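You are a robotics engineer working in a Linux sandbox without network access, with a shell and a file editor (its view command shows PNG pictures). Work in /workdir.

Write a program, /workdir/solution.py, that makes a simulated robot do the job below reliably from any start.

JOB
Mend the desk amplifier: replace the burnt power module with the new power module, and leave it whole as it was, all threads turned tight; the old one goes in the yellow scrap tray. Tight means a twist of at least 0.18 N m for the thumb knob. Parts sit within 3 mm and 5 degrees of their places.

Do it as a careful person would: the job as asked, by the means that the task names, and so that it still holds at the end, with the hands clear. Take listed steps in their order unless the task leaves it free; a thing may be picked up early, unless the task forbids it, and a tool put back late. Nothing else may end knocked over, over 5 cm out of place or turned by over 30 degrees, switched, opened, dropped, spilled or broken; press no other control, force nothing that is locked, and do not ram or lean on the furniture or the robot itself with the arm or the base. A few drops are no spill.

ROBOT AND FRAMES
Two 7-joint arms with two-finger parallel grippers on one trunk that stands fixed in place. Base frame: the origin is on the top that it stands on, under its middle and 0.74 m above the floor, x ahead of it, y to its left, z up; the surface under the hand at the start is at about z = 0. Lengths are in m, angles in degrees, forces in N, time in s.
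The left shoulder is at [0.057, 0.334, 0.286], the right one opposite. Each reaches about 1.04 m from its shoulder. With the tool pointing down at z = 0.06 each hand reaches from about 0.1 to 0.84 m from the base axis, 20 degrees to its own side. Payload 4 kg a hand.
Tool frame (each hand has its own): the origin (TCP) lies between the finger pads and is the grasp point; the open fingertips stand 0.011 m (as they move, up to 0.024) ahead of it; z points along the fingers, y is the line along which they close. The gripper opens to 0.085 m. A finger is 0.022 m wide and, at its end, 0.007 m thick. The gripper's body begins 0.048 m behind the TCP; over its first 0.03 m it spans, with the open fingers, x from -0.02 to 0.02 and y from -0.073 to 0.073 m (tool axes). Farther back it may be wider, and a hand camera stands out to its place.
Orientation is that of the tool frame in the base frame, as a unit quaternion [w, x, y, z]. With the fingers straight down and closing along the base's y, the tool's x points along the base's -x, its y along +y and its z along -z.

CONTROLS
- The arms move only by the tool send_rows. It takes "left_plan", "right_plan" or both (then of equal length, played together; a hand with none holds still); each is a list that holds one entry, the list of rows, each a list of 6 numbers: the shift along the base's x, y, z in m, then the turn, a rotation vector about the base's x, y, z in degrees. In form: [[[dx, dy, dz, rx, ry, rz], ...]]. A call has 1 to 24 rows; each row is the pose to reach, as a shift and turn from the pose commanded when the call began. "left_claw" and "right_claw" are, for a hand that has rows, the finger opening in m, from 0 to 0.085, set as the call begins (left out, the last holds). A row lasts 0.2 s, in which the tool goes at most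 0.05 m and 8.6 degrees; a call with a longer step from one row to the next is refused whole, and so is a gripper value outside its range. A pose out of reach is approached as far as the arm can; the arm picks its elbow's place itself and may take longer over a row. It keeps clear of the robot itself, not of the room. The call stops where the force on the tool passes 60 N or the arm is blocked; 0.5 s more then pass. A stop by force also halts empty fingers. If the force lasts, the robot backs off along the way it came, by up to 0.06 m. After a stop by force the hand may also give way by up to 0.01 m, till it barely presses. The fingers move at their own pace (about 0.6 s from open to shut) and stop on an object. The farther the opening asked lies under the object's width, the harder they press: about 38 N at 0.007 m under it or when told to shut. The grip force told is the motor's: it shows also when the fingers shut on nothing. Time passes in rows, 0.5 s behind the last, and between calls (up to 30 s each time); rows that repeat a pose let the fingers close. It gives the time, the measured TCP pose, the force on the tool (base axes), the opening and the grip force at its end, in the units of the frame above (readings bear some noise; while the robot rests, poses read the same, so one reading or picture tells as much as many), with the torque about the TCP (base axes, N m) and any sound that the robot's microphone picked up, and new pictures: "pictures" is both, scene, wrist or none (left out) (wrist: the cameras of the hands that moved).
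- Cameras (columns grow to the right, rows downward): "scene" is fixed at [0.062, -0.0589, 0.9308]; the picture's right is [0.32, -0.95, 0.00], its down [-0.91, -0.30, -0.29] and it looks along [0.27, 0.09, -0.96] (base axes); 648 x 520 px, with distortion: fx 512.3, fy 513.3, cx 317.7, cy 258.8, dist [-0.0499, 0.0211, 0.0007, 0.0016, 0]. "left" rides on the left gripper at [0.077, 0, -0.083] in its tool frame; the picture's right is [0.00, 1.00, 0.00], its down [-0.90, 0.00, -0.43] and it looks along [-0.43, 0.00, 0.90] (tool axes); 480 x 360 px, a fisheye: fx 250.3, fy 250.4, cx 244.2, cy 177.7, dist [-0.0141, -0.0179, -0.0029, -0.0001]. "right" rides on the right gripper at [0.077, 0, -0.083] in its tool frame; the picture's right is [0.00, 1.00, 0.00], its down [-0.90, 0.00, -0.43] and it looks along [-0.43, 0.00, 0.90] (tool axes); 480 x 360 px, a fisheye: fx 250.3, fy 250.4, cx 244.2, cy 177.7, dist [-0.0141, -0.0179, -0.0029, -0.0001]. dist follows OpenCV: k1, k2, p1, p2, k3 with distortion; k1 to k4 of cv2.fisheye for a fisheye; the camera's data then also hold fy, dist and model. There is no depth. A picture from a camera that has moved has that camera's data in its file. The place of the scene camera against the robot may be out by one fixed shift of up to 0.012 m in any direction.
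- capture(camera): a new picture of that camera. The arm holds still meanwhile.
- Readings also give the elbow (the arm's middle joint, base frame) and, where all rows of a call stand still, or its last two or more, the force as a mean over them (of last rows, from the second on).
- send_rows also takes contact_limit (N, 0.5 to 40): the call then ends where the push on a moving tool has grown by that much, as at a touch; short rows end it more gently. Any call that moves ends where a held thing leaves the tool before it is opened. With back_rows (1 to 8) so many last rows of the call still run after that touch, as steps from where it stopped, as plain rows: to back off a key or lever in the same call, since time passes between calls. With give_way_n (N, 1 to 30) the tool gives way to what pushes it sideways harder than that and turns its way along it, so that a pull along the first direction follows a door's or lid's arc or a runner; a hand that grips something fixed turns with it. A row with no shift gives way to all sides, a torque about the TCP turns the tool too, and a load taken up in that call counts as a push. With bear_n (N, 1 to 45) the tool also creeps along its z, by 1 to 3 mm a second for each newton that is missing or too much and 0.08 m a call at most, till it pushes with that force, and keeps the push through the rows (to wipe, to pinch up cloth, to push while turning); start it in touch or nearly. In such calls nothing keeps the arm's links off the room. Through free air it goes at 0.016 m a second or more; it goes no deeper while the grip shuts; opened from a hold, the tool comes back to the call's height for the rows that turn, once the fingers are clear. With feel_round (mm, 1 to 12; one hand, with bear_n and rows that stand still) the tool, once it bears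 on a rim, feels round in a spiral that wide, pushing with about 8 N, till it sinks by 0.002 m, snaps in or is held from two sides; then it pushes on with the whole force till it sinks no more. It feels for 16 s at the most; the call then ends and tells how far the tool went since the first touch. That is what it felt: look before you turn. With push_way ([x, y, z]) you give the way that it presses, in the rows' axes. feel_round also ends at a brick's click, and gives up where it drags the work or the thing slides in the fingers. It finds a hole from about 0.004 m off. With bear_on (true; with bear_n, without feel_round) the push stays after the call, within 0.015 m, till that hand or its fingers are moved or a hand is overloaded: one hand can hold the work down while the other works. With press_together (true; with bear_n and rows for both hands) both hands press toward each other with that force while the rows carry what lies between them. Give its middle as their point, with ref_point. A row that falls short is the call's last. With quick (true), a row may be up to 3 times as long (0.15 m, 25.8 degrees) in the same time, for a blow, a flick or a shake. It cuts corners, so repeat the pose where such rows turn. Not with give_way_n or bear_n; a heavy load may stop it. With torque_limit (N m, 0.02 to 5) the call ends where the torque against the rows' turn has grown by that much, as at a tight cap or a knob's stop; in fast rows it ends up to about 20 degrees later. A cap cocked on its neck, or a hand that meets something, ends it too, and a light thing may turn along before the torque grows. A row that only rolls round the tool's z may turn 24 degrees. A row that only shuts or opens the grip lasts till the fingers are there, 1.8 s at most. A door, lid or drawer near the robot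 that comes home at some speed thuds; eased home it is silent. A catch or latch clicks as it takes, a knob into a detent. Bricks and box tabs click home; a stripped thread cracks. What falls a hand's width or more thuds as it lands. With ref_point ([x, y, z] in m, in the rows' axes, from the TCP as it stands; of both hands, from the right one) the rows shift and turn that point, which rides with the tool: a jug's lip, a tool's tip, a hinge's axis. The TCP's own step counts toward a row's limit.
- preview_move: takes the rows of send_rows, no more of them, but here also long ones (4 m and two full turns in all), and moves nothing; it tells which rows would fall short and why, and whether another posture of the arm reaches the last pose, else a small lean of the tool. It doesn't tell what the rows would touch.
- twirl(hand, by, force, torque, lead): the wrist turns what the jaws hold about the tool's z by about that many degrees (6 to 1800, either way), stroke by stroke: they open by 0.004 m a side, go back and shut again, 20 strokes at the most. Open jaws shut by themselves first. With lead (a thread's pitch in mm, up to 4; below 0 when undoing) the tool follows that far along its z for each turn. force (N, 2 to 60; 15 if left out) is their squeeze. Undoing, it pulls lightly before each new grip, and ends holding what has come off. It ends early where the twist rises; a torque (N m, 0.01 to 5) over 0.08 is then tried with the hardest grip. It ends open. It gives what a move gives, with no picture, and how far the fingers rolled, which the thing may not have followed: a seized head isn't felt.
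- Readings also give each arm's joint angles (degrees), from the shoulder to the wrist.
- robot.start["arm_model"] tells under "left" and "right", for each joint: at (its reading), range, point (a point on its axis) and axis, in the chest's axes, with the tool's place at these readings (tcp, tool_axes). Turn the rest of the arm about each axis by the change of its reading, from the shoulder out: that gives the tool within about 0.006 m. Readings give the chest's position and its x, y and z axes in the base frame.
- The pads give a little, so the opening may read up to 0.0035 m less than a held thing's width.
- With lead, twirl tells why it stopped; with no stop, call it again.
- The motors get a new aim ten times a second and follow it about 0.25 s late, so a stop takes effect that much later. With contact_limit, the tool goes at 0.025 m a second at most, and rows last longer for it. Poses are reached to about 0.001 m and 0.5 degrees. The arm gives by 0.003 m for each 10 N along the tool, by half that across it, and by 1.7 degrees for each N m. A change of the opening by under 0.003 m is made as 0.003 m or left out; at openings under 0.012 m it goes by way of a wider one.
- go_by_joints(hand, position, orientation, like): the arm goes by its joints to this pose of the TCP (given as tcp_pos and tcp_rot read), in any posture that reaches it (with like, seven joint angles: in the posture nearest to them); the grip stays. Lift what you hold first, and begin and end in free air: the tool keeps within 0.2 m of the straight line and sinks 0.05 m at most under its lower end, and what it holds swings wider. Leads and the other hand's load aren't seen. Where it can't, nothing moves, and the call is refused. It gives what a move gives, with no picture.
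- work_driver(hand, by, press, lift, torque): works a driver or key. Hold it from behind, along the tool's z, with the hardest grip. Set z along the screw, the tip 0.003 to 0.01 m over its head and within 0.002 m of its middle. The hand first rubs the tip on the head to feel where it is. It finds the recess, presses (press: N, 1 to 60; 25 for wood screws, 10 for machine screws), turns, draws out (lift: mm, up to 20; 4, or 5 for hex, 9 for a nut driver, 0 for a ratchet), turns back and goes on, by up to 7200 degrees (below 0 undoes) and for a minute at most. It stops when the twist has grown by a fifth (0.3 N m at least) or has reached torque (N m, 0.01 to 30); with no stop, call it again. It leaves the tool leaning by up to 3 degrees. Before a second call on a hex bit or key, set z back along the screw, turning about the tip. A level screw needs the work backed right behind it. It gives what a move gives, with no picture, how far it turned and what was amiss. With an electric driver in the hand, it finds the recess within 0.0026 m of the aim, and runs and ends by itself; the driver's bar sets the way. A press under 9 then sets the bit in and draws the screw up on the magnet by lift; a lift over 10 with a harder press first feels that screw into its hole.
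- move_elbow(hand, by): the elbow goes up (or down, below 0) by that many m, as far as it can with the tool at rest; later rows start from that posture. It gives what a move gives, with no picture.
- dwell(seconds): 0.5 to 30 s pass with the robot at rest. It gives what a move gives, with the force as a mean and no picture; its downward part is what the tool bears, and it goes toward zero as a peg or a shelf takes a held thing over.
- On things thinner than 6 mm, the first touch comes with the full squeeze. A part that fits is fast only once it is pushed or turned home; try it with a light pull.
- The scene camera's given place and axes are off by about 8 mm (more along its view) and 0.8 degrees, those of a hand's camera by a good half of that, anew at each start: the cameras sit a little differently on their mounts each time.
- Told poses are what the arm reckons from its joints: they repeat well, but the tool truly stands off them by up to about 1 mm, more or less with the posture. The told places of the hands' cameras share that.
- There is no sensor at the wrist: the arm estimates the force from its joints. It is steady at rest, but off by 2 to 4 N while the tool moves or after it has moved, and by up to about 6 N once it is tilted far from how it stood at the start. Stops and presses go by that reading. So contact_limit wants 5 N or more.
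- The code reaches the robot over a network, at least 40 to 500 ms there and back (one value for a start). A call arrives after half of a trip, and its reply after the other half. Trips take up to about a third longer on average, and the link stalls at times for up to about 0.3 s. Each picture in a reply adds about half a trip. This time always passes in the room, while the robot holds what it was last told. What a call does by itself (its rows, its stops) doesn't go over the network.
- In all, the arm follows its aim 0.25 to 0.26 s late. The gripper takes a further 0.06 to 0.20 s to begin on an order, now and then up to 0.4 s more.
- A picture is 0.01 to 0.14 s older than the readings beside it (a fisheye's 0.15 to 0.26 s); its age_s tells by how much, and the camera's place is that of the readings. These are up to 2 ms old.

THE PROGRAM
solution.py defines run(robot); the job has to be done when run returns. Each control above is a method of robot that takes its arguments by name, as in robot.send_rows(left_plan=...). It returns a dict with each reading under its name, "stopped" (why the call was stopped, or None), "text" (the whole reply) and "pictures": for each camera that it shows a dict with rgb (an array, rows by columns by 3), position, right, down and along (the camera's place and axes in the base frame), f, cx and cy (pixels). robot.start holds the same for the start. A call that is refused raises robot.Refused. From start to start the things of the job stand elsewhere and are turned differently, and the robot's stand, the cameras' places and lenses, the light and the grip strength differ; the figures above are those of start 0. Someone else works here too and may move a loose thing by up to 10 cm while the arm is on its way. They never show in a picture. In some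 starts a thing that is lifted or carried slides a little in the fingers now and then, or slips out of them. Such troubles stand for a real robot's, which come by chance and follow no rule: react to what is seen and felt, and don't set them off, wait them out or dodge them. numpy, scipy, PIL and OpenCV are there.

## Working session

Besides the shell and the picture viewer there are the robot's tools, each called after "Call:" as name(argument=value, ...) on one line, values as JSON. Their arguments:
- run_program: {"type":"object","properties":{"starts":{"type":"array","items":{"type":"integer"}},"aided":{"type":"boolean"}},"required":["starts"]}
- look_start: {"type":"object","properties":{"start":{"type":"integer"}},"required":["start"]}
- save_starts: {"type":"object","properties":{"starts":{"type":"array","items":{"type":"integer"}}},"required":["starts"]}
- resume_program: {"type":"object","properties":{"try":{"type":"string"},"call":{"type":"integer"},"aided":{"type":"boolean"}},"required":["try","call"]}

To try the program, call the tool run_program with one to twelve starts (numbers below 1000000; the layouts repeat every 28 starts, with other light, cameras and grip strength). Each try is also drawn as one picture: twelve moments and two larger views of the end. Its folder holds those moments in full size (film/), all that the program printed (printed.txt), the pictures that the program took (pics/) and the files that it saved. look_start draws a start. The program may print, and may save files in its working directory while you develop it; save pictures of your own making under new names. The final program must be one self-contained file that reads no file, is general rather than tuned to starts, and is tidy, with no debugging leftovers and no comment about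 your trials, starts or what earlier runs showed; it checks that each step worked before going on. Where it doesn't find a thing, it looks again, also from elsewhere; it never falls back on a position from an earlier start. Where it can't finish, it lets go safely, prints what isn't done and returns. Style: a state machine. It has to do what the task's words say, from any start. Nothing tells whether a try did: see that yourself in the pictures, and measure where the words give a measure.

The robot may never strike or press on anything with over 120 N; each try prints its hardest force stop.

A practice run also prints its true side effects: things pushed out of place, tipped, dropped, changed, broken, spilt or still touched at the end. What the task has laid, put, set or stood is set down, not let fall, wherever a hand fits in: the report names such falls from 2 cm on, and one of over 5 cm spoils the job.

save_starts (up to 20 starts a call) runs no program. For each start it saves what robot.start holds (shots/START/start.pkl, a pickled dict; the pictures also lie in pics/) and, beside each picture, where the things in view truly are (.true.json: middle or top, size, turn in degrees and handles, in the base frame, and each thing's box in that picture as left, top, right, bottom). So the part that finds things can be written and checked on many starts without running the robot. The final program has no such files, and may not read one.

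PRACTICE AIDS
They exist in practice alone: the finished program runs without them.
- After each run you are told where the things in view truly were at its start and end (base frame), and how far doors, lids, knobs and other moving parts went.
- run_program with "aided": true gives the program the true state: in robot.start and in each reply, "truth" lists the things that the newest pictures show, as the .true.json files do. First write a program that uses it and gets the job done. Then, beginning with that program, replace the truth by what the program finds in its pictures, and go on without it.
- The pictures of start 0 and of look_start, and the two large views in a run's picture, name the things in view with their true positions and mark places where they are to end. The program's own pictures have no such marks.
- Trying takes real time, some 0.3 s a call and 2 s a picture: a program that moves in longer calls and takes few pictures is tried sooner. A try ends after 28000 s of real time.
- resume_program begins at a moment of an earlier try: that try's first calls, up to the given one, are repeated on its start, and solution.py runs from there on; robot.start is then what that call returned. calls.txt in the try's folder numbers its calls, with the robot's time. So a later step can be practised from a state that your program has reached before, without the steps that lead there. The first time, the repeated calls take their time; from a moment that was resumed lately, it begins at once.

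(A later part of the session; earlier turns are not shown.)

View /workdir/tmp/seat049.png

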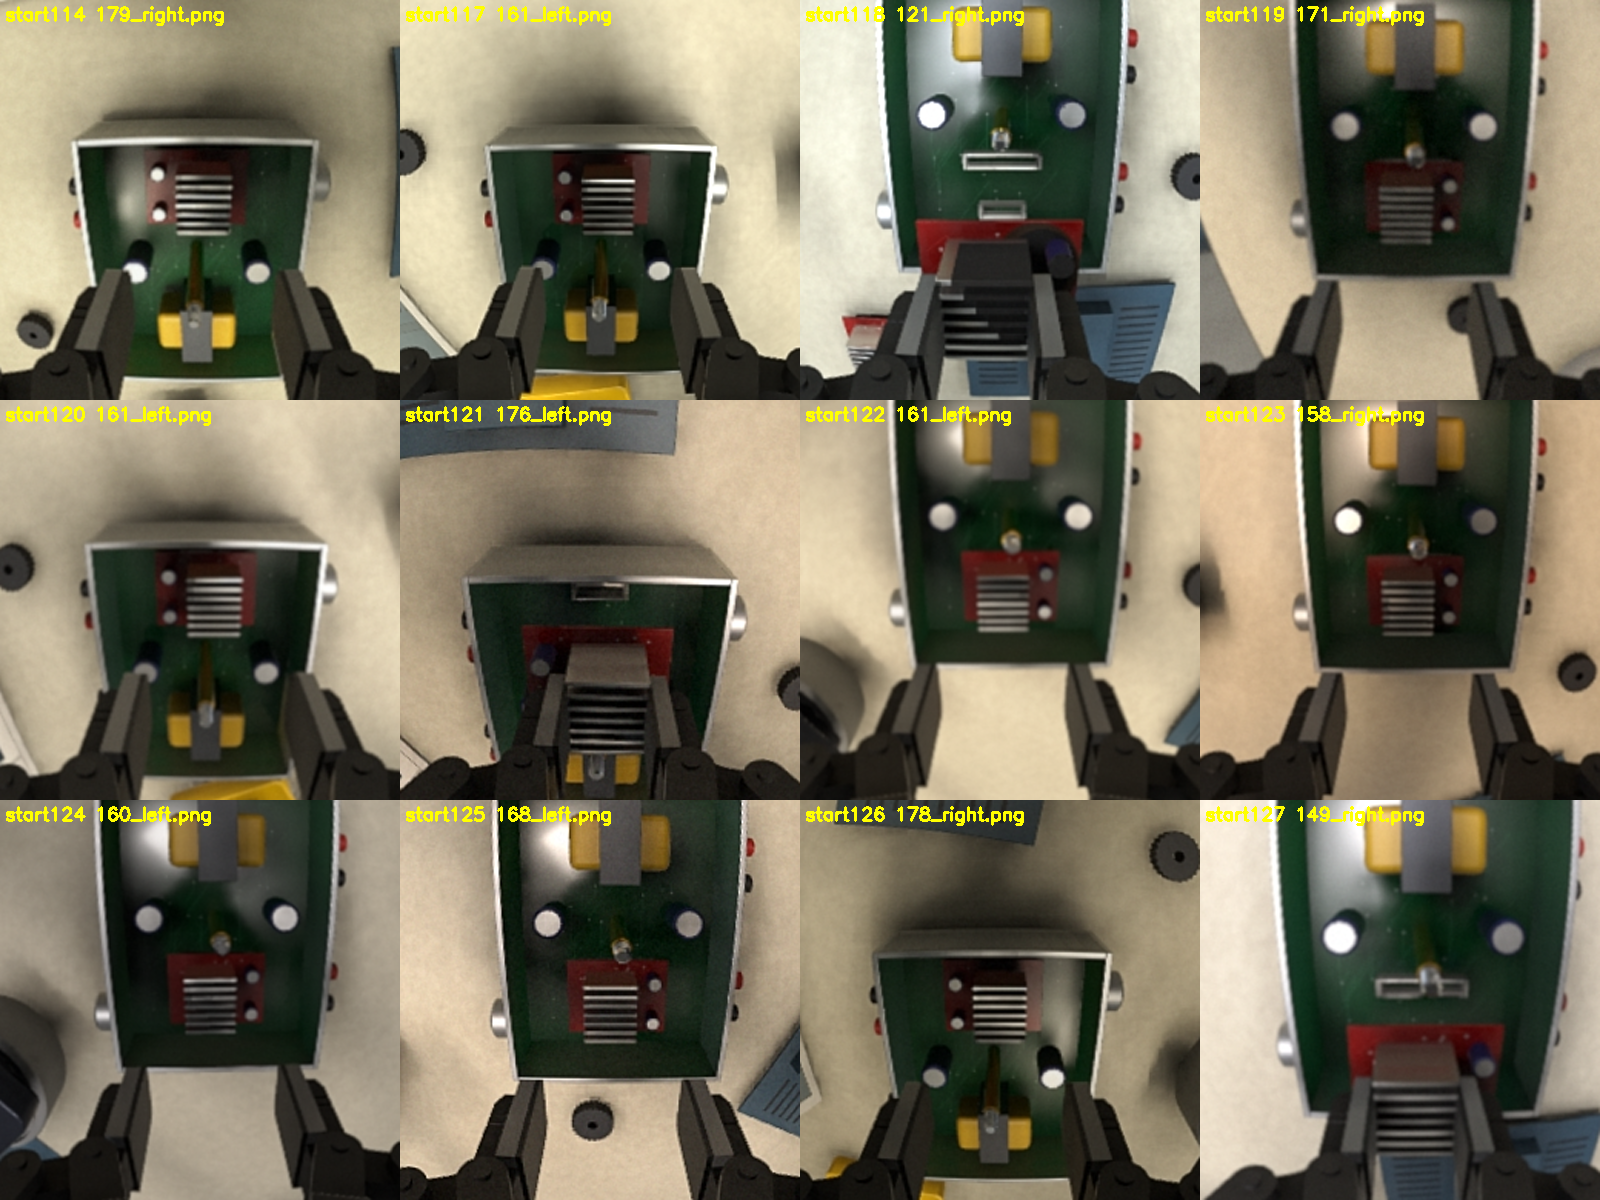

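```bash
cd /workdir; cat > tmp/seat2.py <<'EOF'
import sys,glob,cv2,numpy as np
ims=[]
for d in sorted(glob.glob('/workdir/runs/%s_start*'%sys.argv[1]),key=lambda d:int(d.split('start')[1])):
    if len(sys.argv)>2 and d.split('start')[1] not in sys.argv[2:]: continue
    best=None
    for f in sorted(glob.glob(d+'/pics/*.png'))[::-1]:
        im=cv2.imread(f).astype(int); c=im[40:260,140:340]; b,g,r=c[...,0],c[...,1],c[...,2]
        green=((g>r+5)&(g>b+3)&(g<110)).mean(); red=((r>1.7*g)&(r>1.6*b)&(r>40)).mean(); blue=((b>r+12)&(b>g+2)).mean()
        if green>0.04 and red>0.006 and blue<0.1: best=f; break
    im=cv2.resize(cv2.imread(best)[30:290,110:370],(400,400),interpolation=cv2.INTER_CUBIC)
    cv2.putText(im,d.split('_')[-1]+' '+best.split('/')[-1],(5,20),0,0.6,(0,255,255),2); ims.append(im)
while len(ims)%4: ims.append(np.zeros_like(ims[0]))
cv2.imwrite('/workdir/tmp/m2.png',np.vstack([np.hstack(ims[i:i+4]) for i in range(0,len(ims),4)]))
EOF
python3 tmp/seat2.py 049 118 121 127
```

```text
(no output)
```

View /workdir/tmp/m2.png

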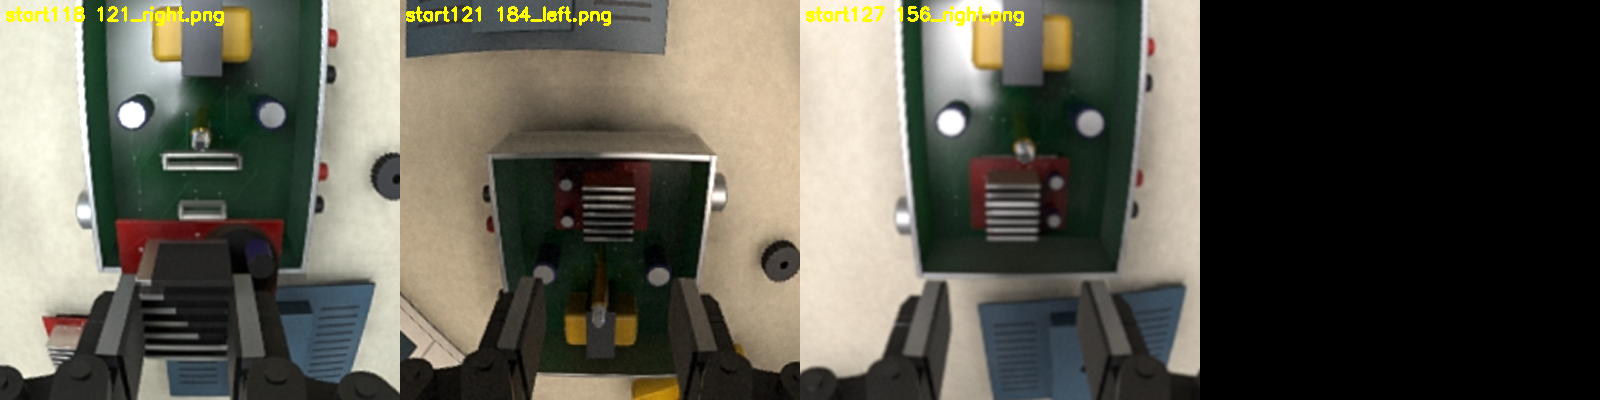

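```bash
cd /workdir; python3 - <<'EOF'
import glob,cv2,numpy as np
fs=[f for f in sorted(glob.glob('runs/049_start118/pics/*.png')) if 140<=int(f.split('/')[-1][:3])<=200][:12]
ims=[]
for f in fs:
    im=cv2.resize(cv2.imread(f)[30:290,110:370],(330,330)); cv2.putText(im,f.split('/')[-1],(5,20),0,0.6,(0,255,255),2); ims.append(im)
while len(ims)%4: ims.append(np.zeros_like(ims[0]))
cv2.imwrite('tmp/m3.png',np.vstack([np.hstack(ims[i:i+4]) for i in range(0,len(ims),4)]))
EOF
```

```text
(no output)
```

View /workdir/tmp/m3.png

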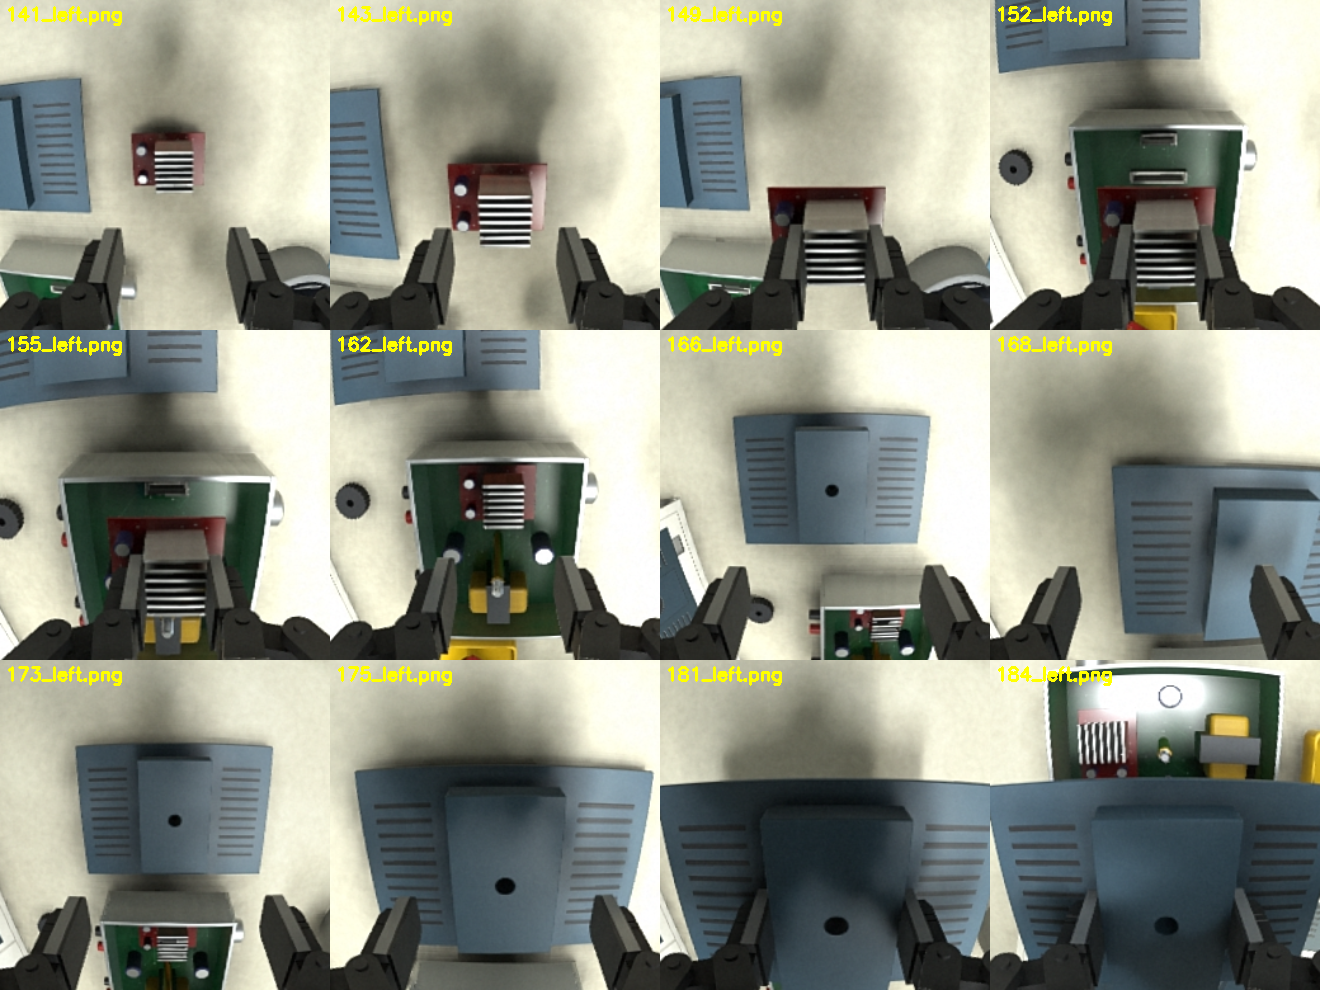

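Call:
run_program(starts=[128,129,130,131,132,133,134,135,136,137,138,139], aided=false)

```text
start 128: the program ran to its end; ended at 981 s after 254 calls; force stops 0; side effects: none; picture: runs/050_start128/film.png
truly, at the start (base frame, m): amplifier case middle [0.171, -0.026, 0.04], turned -46.0 degrees; amplifier lid middle [0.172, -0.026, 0.055], turned -46.0 degrees; new power module middle [0.255, -0.238, 0.018], turned 133.0 degrees; thumb knob middle [0.172, -0.026, 0.075], turned -46.0 degrees; scrap tray top [0.25, 0.195, 0.004], turned -90.0 degrees; leaflet middle [0.487, 0.007, 0.133], turned -89.0 degrees; lid middle [0.42, 0.47, 0.23], turned -70.0 degrees; yellow scrap tray middle [0.25, 0.195, 0.012], turned -90.0 degrees; water bottle middle [0.42, 0.47, 0.127], turned -70.0 degrees; mug middle [0.28, 0.48, 0.068], turned -120.0 degrees
truly, at the end (base frame, m): amplifier case middle [0.171, -0.028, 0.04], turned -47.0 degrees; amplifier lid middle [0.172, -0.027, 0.055], turned -47.0 degrees; new power module middle [0.199, -0.057, 0.025], turned -46.0 degrees; thumb knob middle [0.172, -0.027, 0.075], turned 2.0 degrees; burnt power module middle [0.249, 0.195, 0.022], turned -1.0 degrees; scrap tray top [0.25, 0.195, 0.004], turned -90.0 degrees
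truly, parts that move: kitchen scale tare button slides from 0 (shut) to 2 (open) mm: -0 at the start, -0 to -0 on the way, -0 at the end
While trying to put the burnt module into the scrap tray: the burnt module slipped out of the fingers.
While trying to put the burnt module into the scrap tray: the burnt module was shifted to where it can be gripped.
The amplifier is mended.

start 129: the program ran to its end; ended at 1275 s after 326 calls; force stops 0; side effects: none; picture: runs/050_start129/film.png
truly, at the start (base frame, m): amplifier case middle [0.22, -0.009, 0.04], turned -60.0 degrees; amplifier lid middle [0.221, -0.009, 0.055], turned -60.0 degrees; new power module middle [0.168, -0.254, 0.018], turned -102.0 degrees; thumb knob middle [0.221, -0.009, 0.075], turned -60.0 degrees; scrap tray top [0.25, 0.195, 0.004], turned -90.0 degrees; lid middle [0.42, 0.47, 0.23], turned -70.0 degrees; leaflet middle [0.467, 0.006, 0.133], turned -100.0 degrees; water bottle middle [0.42, 0.47, 0.127], turned -70.0 degrees; yellow scrap tray middle [0.25, 0.195, 0.012], turned -90.0 degrees
truly, at the end (base frame, m): amplifier case middle [0.22, -0.01, 0.04], turned -60.0 degrees; amplifier lid middle [0.22, -0.009, 0.055], turned -60.0 degrees; thumb knob middle [0.221, -0.01, 0.075], turned -87.0 degrees; burnt power module middle [0.25, 0.195, 0.022], turned -45.0 degrees
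truly, parts that move: kitchen scale tare button slides from 0 (shut) to 2 (open) mm: -0 at the start, -0 to -0 on the way, -0 at the end
While trying to plug the new module in: the new module slipped out of the fingers.
While trying to plug the new module in: the new module was let go before it stood upright.
While trying to plug the new module in: the new module was let go before it stood upright.
While trying to plug the new module in: the new module was let go before it stood upright.
The amplifier is mended.

start 130: the program ran to its end; ended at 809 s after 200 calls; force stops 0; side effects: none; picture: runs/050_start130/film.png
truly, at the start (base frame, m): amplifier case middle [0.216, 0.021, 0.04], turned -98.0 degrees; amplifier lid middle [0.216, 0.021, 0.055], turned -98.0 degrees; new power module middle [0.068, -0.145, 0.018], turned 84.0 degrees; thumb knob middle [0.216, 0.021, 0.075], turned -98.0 degrees; scrap tray top [0.25, 0.195, 0.004], turned -90.0 degrees; lid middle [0.42, 0.47, 0.23], turned -70.0 degrees; leaflet middle [0.53, 0.06, 0.133], turned -105.0 degrees; water bottle middle [0.42, 0.47, 0.127], turned -70.0 degrees; yellow scrap tray middle [0.25, 0.195, 0.012], turned -90.0 degrees; mug middle [0.28, 0.48, 0.068], turned -120.0 degrees; parts bin middle [0.62, 0.5, 0.083], turned -90.0 degrees
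truly, at the end (base frame, m): amplifier case middle [0.216, 0.02, 0.04], turned -98.0 degrees; amplifier lid middle [0.216, 0.02, 0.055], turned -98.0 degrees; thumb knob middle [0.216, 0.02, 0.075], turned 19.0 degrees; burnt power module middle [0.25, 0.196, 0.022], turned -90.0 degrees; scrap tray top [0.25, 0.196, 0.004], turned -90.0 degrees
While trying to plug the new module in: the new module stands elsewhere now.
The amplifier is mended.

start 131: the program ran to its end; ended at 819 s after 223 calls; force stops 0; side effects: none; picture: runs/050_start131/film.png
truly, at the start (base frame, m): amplifier case middle [0.196, -0.045, 0.04], turned -51.0 degrees; amplifier lid middle [0.196, -0.045, 0.055], turned -51.0 degrees; new power module middle [0.18, -0.282, 0.018], turned 55.0 degrees; thumb knob middle [0.196, -0.045, 0.075], turned -51.0 degrees; scrap tray top [0.25, 0.195, 0.004], turned -90.0 degrees; leaflet middle [0.439, -0.127, 0.133], turned -99.0 degrees; yellow scrap tray middle [0.25, 0.195, 0.012], turned -90.0 degrees; lid middle [0.42, 0.47, 0.23], turned -70.0 degrees
truly, at the end (base frame, m): amplifier case middle [0.196, -0.046, 0.04], turned -51.0 degrees; amplifier lid middle [0.196, -0.045, 0.055], turned -51.0 degrees; new power module middle [0.221, -0.077, 0.025], turned -51.0 degrees; thumb knob middle [0.197, -0.045, 0.075], turned -49.0 degrees; burnt power module middle [0.25, 0.195, 0.022], turned 0.0 degrees; scrap tray top [0.25, 0.195, 0.004], turned -90.0 degrees
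truly, parts that move: kitchen scale tare button slides from 0 (shut) to 2 (open) mm: -0 at the start, -0 to -0 on the way, -0 at the end
While trying to plug the new module in: the new module slipped out of the fingers.
The amplifier is mended.

start 132: the program ran to its end; ended at 728 s after 198 calls; force stops 0; side effects: none; picture: runs/050_start132/film.png
truly, at the start (base frame, m): amplifier case middle [0.168, -0.03, 0.04], turned 86.0 degrees; amplifier lid middle [0.167, -0.03, 0.055], turned 86.0 degrees; new power module middle [0.041, 0.19, 0.018], turned -111.0 degrees; thumb knob middle [0.167, -0.03, 0.075], turned 86.0 degrees; scrap tray top [0.05, -0.195, 0.004], turned 90.0 degrees
truly, at the end (base frame, m): amplifier case middle [0.167, -0.029, 0.04], turned 87.0 degrees; amplifier lid middle [0.167, -0.029, 0.055], turned 87.0 degrees; thumb knob middle [0.167, -0.029, 0.075], turned 128.0 degrees; burnt power module middle [0.05, -0.195, 0.022], turned 45.0 degrees; scrap tray top [0.05, -0.195, 0.004], turned 90.0 degrees
The amplifier is mended.

start 133: the program ran to its end; ended at 1660 s after 391 calls; force stops 0; side effects: none; picture: runs/050_start133/film.png
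truly, at the start (base frame, m): amplifier case middle [0.215, -0.047, 0.04], turned 77.0 degrees; amplifier lid middle [0.214, -0.046, 0.055], turned 77.0 degrees; new power module middle [-0.002, 0.095, 0.018], turned 103.0 degrees; thumb knob middle [0.214, -0.046, 0.075], turned 77.0 degrees; scrap tray top [0.05, -0.195, 0.004], turned 90.0 degrees; empty white reel middle [0.115, -0.555, 0.032], turned 110.0 degrees
truly, at the end (base frame, m): amplifier case middle [0.215, -0.047, 0.04], turned 77.0 degrees; amplifier lid middle [0.214, -0.046, 0.055], turned 77.0 degrees; new power module middle [0.223, -0.008, 0.025], turned 77.0 degrees; thumb knob middle [0.214, -0.047, 0.075], turned 25.0 degrees; burnt power module middle [0.045, -0.199, 0.022], turned 40.0 degrees; scrap tray top [0.044, -0.199, 0.004], turned 85.0 degrees
truly, parts that move: kitchen scale tare button slides from 0 (shut) to 2 (open) mm: -0 at the start, -0 to -0 on the way, -0 at the end; top desk drawer slides from 0 (shut) to 360 (open) mm: 0 at the start, 0 to 0 on the way, 0 at the end
While trying to put the burnt module into the scrap tray: the burnt module slipped out of the fingers.
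While trying to put the burnt module into the scrap tray: the burnt module was let go before it stood upright.
While trying to put the burnt module into the scrap tray: the burnt module was let go before it stood upright.
While trying to put the burnt module into the scrap tray: the burnt module was let go before it stood upright.
While trying to plug the new module in: the new module slipped out of the fingers.
While trying to plug the new module in: the new module was shifted to where it can be gripped.
While trying to put the lid back on: the lid stands elsewhere now.
The amplifier is mended.

start 134: the program ran to its end; ended at 717 s after 189 calls; force stops 0; side effects: none; picture: runs/050_start134/film.png
truly, at the start (base frame, m): amplifier case middle [0.22, 0.071, 0.04], turned 60.0 degrees; amplifier lid middle [0.22, 0.072, 0.055], turned 60.0 degrees; new power module middle [0.071, 0.129, 0.018], turned -2.0 degrees; thumb knob middle [0.22, 0.072, 0.075], turned 60.0 degrees; scrap tray top [0.05, -0.195, 0.004], turned 90.0 degrees
truly, at the end (base frame, m): amplifier case middle [0.22, 0.072, 0.04], turned 60.0 degrees; amplifier lid middle [0.219, 0.072, 0.055], turned 60.0 degrees; new power module middle [0.24, 0.107, 0.025], turned 60.0 degrees; thumb knob middle [0.219, 0.072, 0.075], turned 126.0 degrees; burnt power module middle [0.05, -0.195, 0.022], turned -135.0 degrees; scrap tray top [0.05, -0.195, 0.004], turned 90.0 degrees
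truly, parts that move: kitchen scale tare button slides from 0 (shut) to 2 (open) mm: -0 at the start, -0 to -0 on the way, -0 at the end
The amplifier is mended.

start 135: the program ran to its end; ended at 767 s after 188 calls; force stops 0; side effects: none; picture: runs/050_start135/film.png
truly, at the start (base frame, m): amplifier case middle [0.247, -0.012, 0.04], turned -121.0 degrees; amplifier lid middle [0.247, -0.012, 0.055], turned -121.0 degrees; new power module middle [0.171, -0.163, 0.018], turned 96.0 degrees; thumb knob middle [0.247, -0.012, 0.075], turned -121.0 degrees; scrap tray top [0.25, 0.195, 0.004], turned -90.0 degrees; leaflet middle [0.501, -0.003, 0.133], turned -90.0 degrees; lid middle [0.42, 0.47, 0.23], turned -70.0 degrees; water bottle middle [0.42, 0.47, 0.127], turned -70.0 degrees; yellow scrap tray middle [0.25, 0.195, 0.012], turned -90.0 degrees; mug middle [0.28, 0.48, 0.068], turned -120.0 degrees; parts bin middle [0.62, 0.5, 0.083], turned -90.0 degrees
truly, at the end (base frame, m): amplifier case middle [0.246, -0.013, 0.04], turned -121.0 degrees; amplifier lid middle [0.247, -0.013, 0.055], turned -121.0 degrees; thumb knob middle [0.247, -0.013, 0.075], turned -170.0 degrees; burnt power module middle [0.249, 0.196, 0.022], turned -180.0 degrees; scrap tray top [0.25, 0.195, 0.004], turned -90.0 degrees
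truly, parts that move: kitchen scale tare button slides from 0 (shut) to 2 (open) mm: -0 at the start, -0 to -0 on the way, -0 at the end
The amplifier is mended.

start 136: the program ran to its end; ended at 710 s after 184 calls; force stops 0; side effects: none; picture: runs/050_start136/film.png
truly, at the start (base frame, m): amplifier case middle [0.245, -0.055, 0.04], turned -102.0 degrees; amplifier lid middle [0.246, -0.055, 0.055], turned -102.0 degrees; new power module middle [0.331, -0.24, 0.018], turned 7.0 degrees; thumb knob middle [0.246, -0.055, 0.075], turned -102.0 degrees; scrap tray top [0.25, 0.195, 0.004], turned -90.0 degrees; leaflet middle [0.523, 0.017, 0.133], turned -84.0 degrees; yellow scrap tray middle [0.25, 0.195, 0.012], turned -90.0 degrees; water bottle middle [0.42, 0.47, 0.127], turned -70.0 degrees; mug middle [0.28, 0.48, 0.068], turned -120.0 degrees
truly, at the end (base frame, m): amplifier case middle [0.245, -0.056, 0.04], turned -102.0 degrees; amplifier lid middle [0.245, -0.056, 0.055], turned -102.0 degrees; thumb knob middle [0.245, -0.056, 0.075], turned -163.0 degrees; burnt power module middle [0.249, 0.195, 0.022], turned -45.0 degrees; scrap tray top [0.25, 0.195, 0.004], turned -90.0 degrees
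The amplifier is mended.

start 137: the program ran to its end; ended at 860 s after 226 calls; force stops 0; side effects: none; picture: runs/050_start137/film.png
truly, at the start (base frame, m): amplifier case middle [0.193, -0.02, 0.04], turned -68.0 degrees; amplifier lid middle [0.194, -0.02, 0.055], turned -68.0 degrees; new power module middle [0.17, -0.311, 0.018], turned -96.0 degrees; thumb knob middle [0.194, -0.02, 0.075], turned -68.0 degrees; scrap tray top [0.25, 0.195, 0.004], turned -90.0 degrees; leaflet middle [0.471, 0.006, 0.133], turned -75.0 degrees; lid middle [0.42, 0.47, 0.23], turned -70.0 degrees; yellow scrap tray middle [0.25, 0.195, 0.012], turned -90.0 degrees; water bottle middle [0.42, 0.47, 0.127], turned -70.0 degrees
truly, at the end (base frame, m): amplifier case middle [0.193, -0.02, 0.04], turned -69.0 degrees; amplifier lid middle [0.193, -0.02, 0.055], turned -69.0 degrees; thumb knob middle [0.193, -0.02, 0.075], turned -51.0 degrees; burnt power module middle [0.25, 0.196, 0.022], turned -45.0 degrees; scrap tray top [0.25, 0.195, 0.004], turned -90.0 degrees
While trying to plug the new module in: the new module stands elsewhere now.
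While trying to plug the new module in: the new module stands elsewhere now.
While trying to plug the new module in: the new module was shifted to where it can be gripped.
The amplifier is mended.

start 138: the program ran to its end; ended at 1788 s after 433 calls; force stops 0; side effects: none; picture: runs/050_start138/film.png
truly, at the start (base frame, m): amplifier case middle [0.155, -0.023, 0.04], turned -13.0 degrees; amplifier lid middle [0.155, -0.022, 0.055], turned -13.0 degrees; new power module middle [0.039, -0.164, 0.018], turned 167.0 degrees; thumb knob middle [0.155, -0.022, 0.075], turned -13.0 degrees; scrap tray top [0.25, 0.195, 0.004], turned -90.0 degrees; leaflet middle [0.43, 0.011, 0.133], turned -87.0 degrees; lid middle [0.42, 0.47, 0.23], turned -70.0 degrees; yellow scrap tray middle [0.25, 0.195, 0.012], turned -90.0 degrees; water bottle middle [0.42, 0.47, 0.127], turned -70.0 degrees
truly, at the end (base frame, m): amplifier case middle [0.154, -0.024, 0.04], turned -14.0 degrees; amplifier lid middle [0.153, -0.024, 0.055], turned -14.0 degrees; thumb knob middle [0.154, -0.023, 0.075], turned -101.0 degrees; burnt power module middle [0.25, 0.195, 0.022], turned -45.0 degrees; scrap tray top [0.25, 0.195, 0.004], turned -90.0 degrees
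truly, parts that move: kitchen scale tare button slides from 0 (shut) to 2 (open) mm: -0 at the start, -0 to -0 on the way, -0 at the end
While trying to put the burnt module into the scrap tray: the burnt module slipped out of the fingers.
While trying to put the burnt module into the scrap tray: the burnt module was let go before it stood upright.
While trying to put the burnt module into the scrap tray: the burnt module slipped out of the fingers.
While trying to put the burnt module into the scrap tray: the burnt module was let go before it stood upright.
While trying to put the burnt module into the scrap tray: the burnt module was let go before it stood upright.
While trying to put the burnt module into the scrap tray: the burnt module slipped out of the fingers.
While trying to put the burnt module into the scrap tray: the burnt module was let go before it stood upright.
While trying to put the burnt module into the scrap tray: the burnt module was let go before it stood upright.
The amplifier is mended.

start 139: the program ran to its end; ended at 715 s after 196 calls; force stops 0; side effects: none; picture: runs/050_start139/film.png
truly, at the start (base frame, m): amplifier case middle [0.233, -0.016, 0.04], turned -122.0 degrees; amplifier lid middle [0.234, -0.016, 0.055], turned -122.0 degrees; new power module middle [0.23, -0.202, 0.018], turned 170.0 degrees; thumb knob middle [0.234, -0.016, 0.075], turned -122.0 degrees; scrap tray top [0.25, 0.195, 0.004], turned -90.0 degrees; leaflet middle [0.494, 0.017, 0.133], turned -81.0 degrees; lid middle [0.42, 0.47, 0.23], turned -70.0 degrees; yellow scrap tray middle [0.25, 0.195, 0.012], turned -90.0 degrees; water bottle middle [0.42, 0.47, 0.127], turned -70.0 degrees
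truly, at the end (base frame, m): amplifier case middle [0.233, -0.017, 0.04], turned -122.0 degrees; amplifier lid middle [0.234, -0.017, 0.055], turned -122.0 degrees; thumb knob middle [0.234, -0.017, 0.075], turned 160.0 degrees; burnt power module middle [0.25, 0.195, 0.022], turned 180.0 degrees; scrap tray top [0.25, 0.195, 0.004], turned -90.0 degrees
truly, parts that move: kitchen scale tare button slides from 0 (shut) to 2 (open) mm: -0 at the start, -0 to -0 on the way, -0 at the end
The amplifier is mended.
```

```bash
cd /workdir; python3 tmp/seat2.py 050; cmp solution.py tmp/final_049.py && echo "final file in place"; grep -nE "open\(|pickle|truth|import |start [0-9]|TODO|debug" solution.py
```

```text
final file in place
11:import math
12:from collections import Counter
13:from dataclasses import dataclass, field, replace
14:from enum import Enum
16:import cv2
17:import numpy as np
18:from scipy.spatial.transform import Rotation
```

View /workdir/tmp/m2.png

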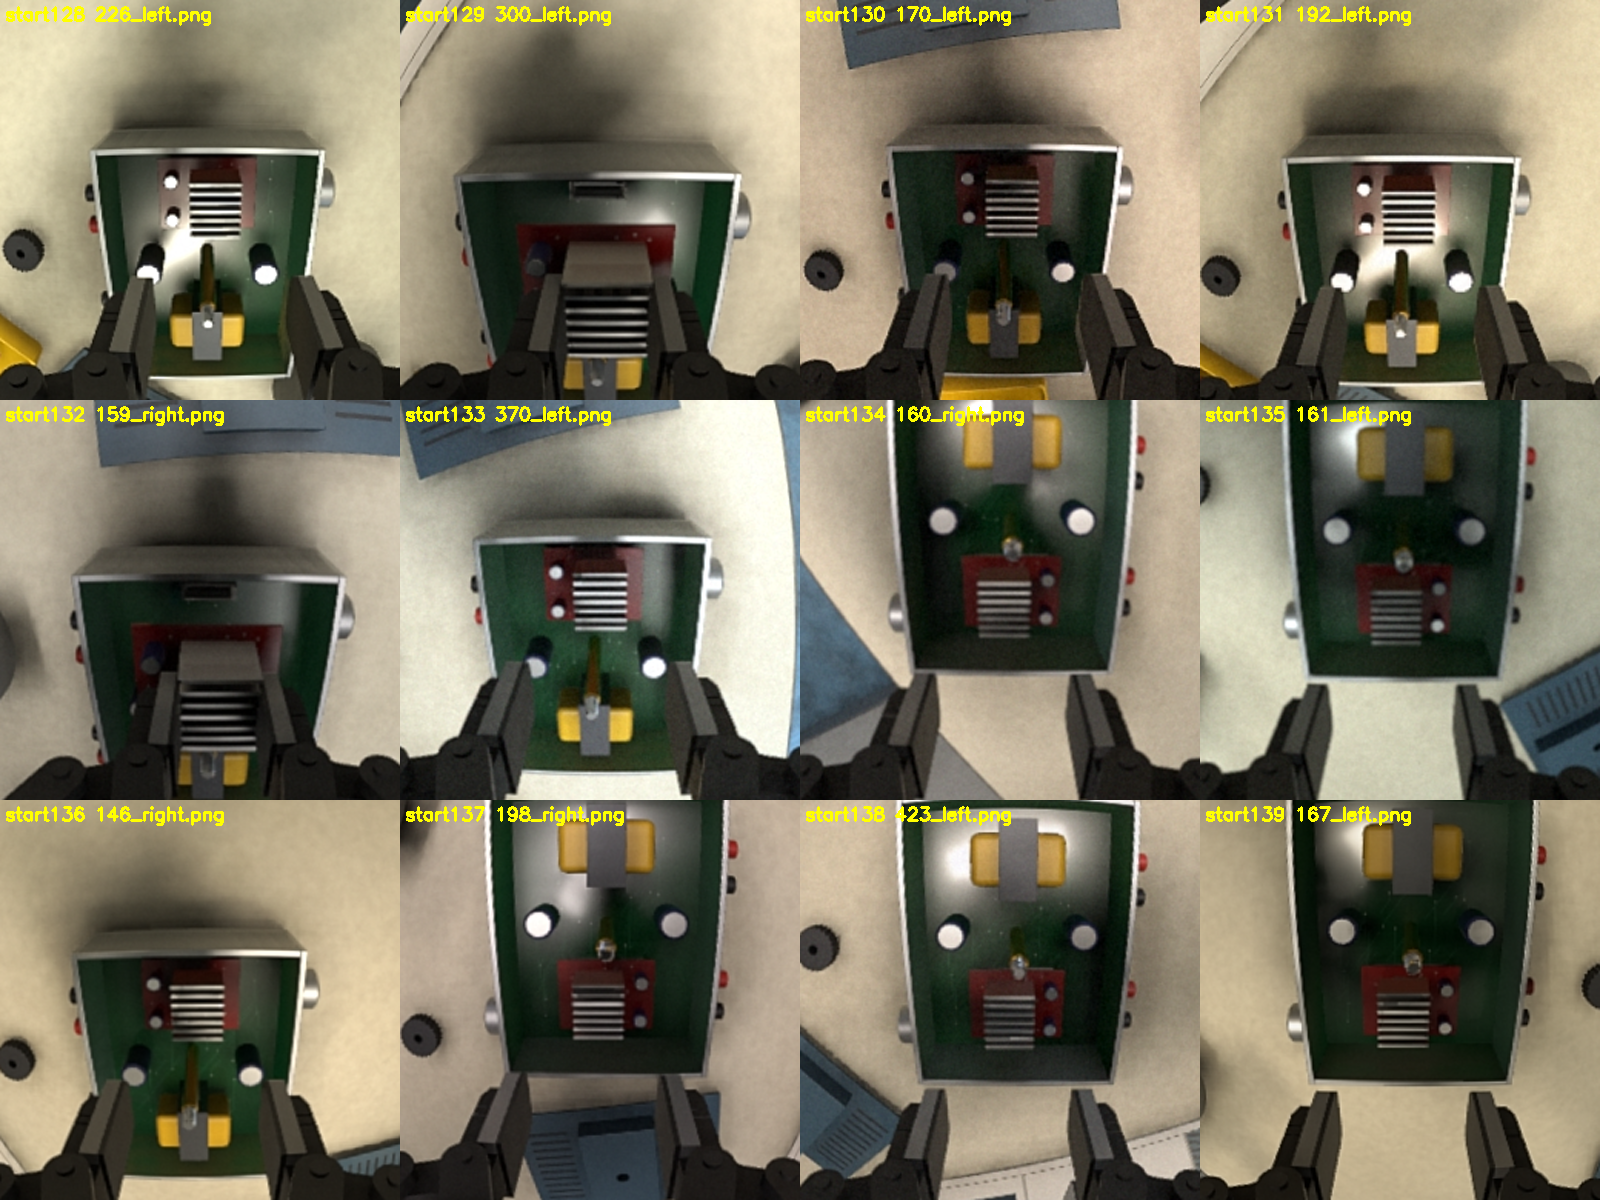

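View /workdir/runs/050_start133/film.png

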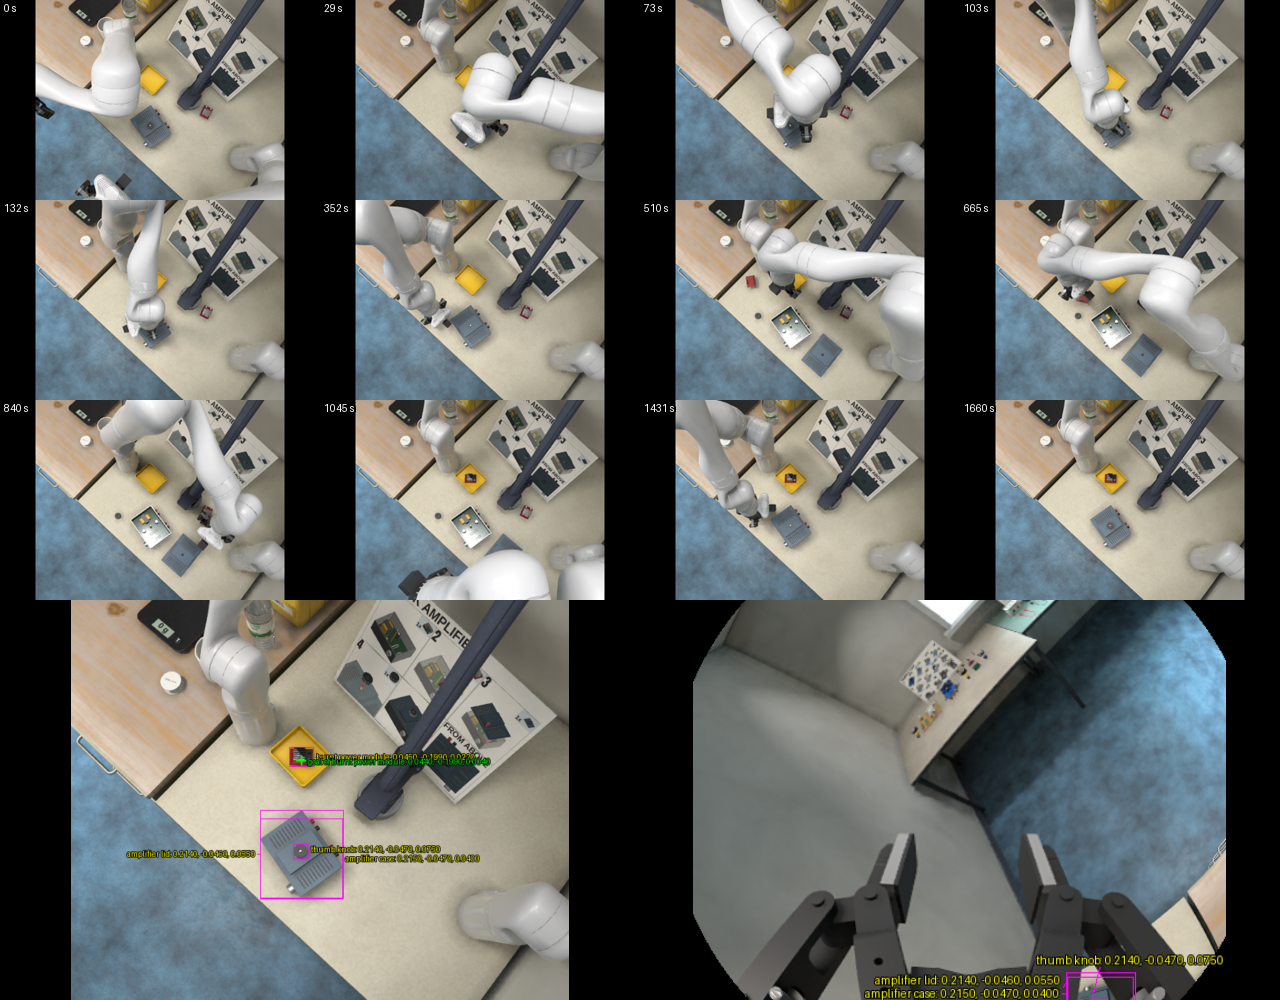

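```bash
cd /workdir; python3 - <<'EOF'
import glob,cv2,numpy as np
ims=[]
for k,n in ((129,300),(132,159)):
    for f in [f for f in sorted(glob.glob(f'runs/050_start{k}/pics/*.png')) if int(f.split('/')[-1][:3])>n][:2]:
        im=cv2.resize(cv2.imread(f)[30:290,110:370],(400,400),interpolation=cv2.INTER_CUBIC); cv2.putText(im,f'{k} '+f.split('/')[-1],(5,20),0,0.6,(0,255,255),2); ims.append(im)
cv2.imwrite('tmp/m3.png',np.hstack(ims))
EOF
```

```text
(no output)
```

View /workdir/tmp/m3.png

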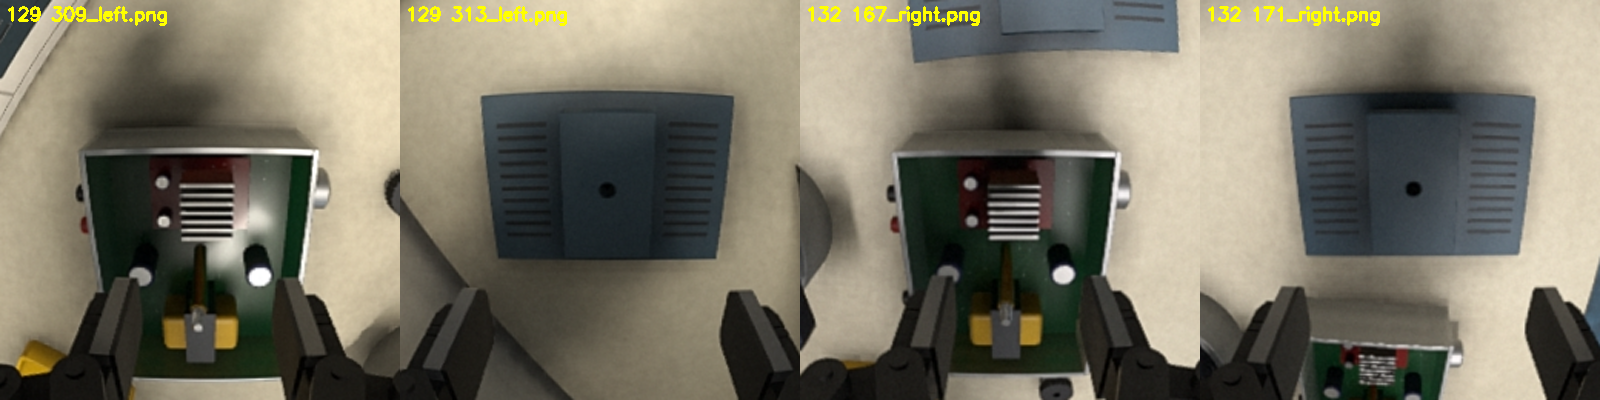

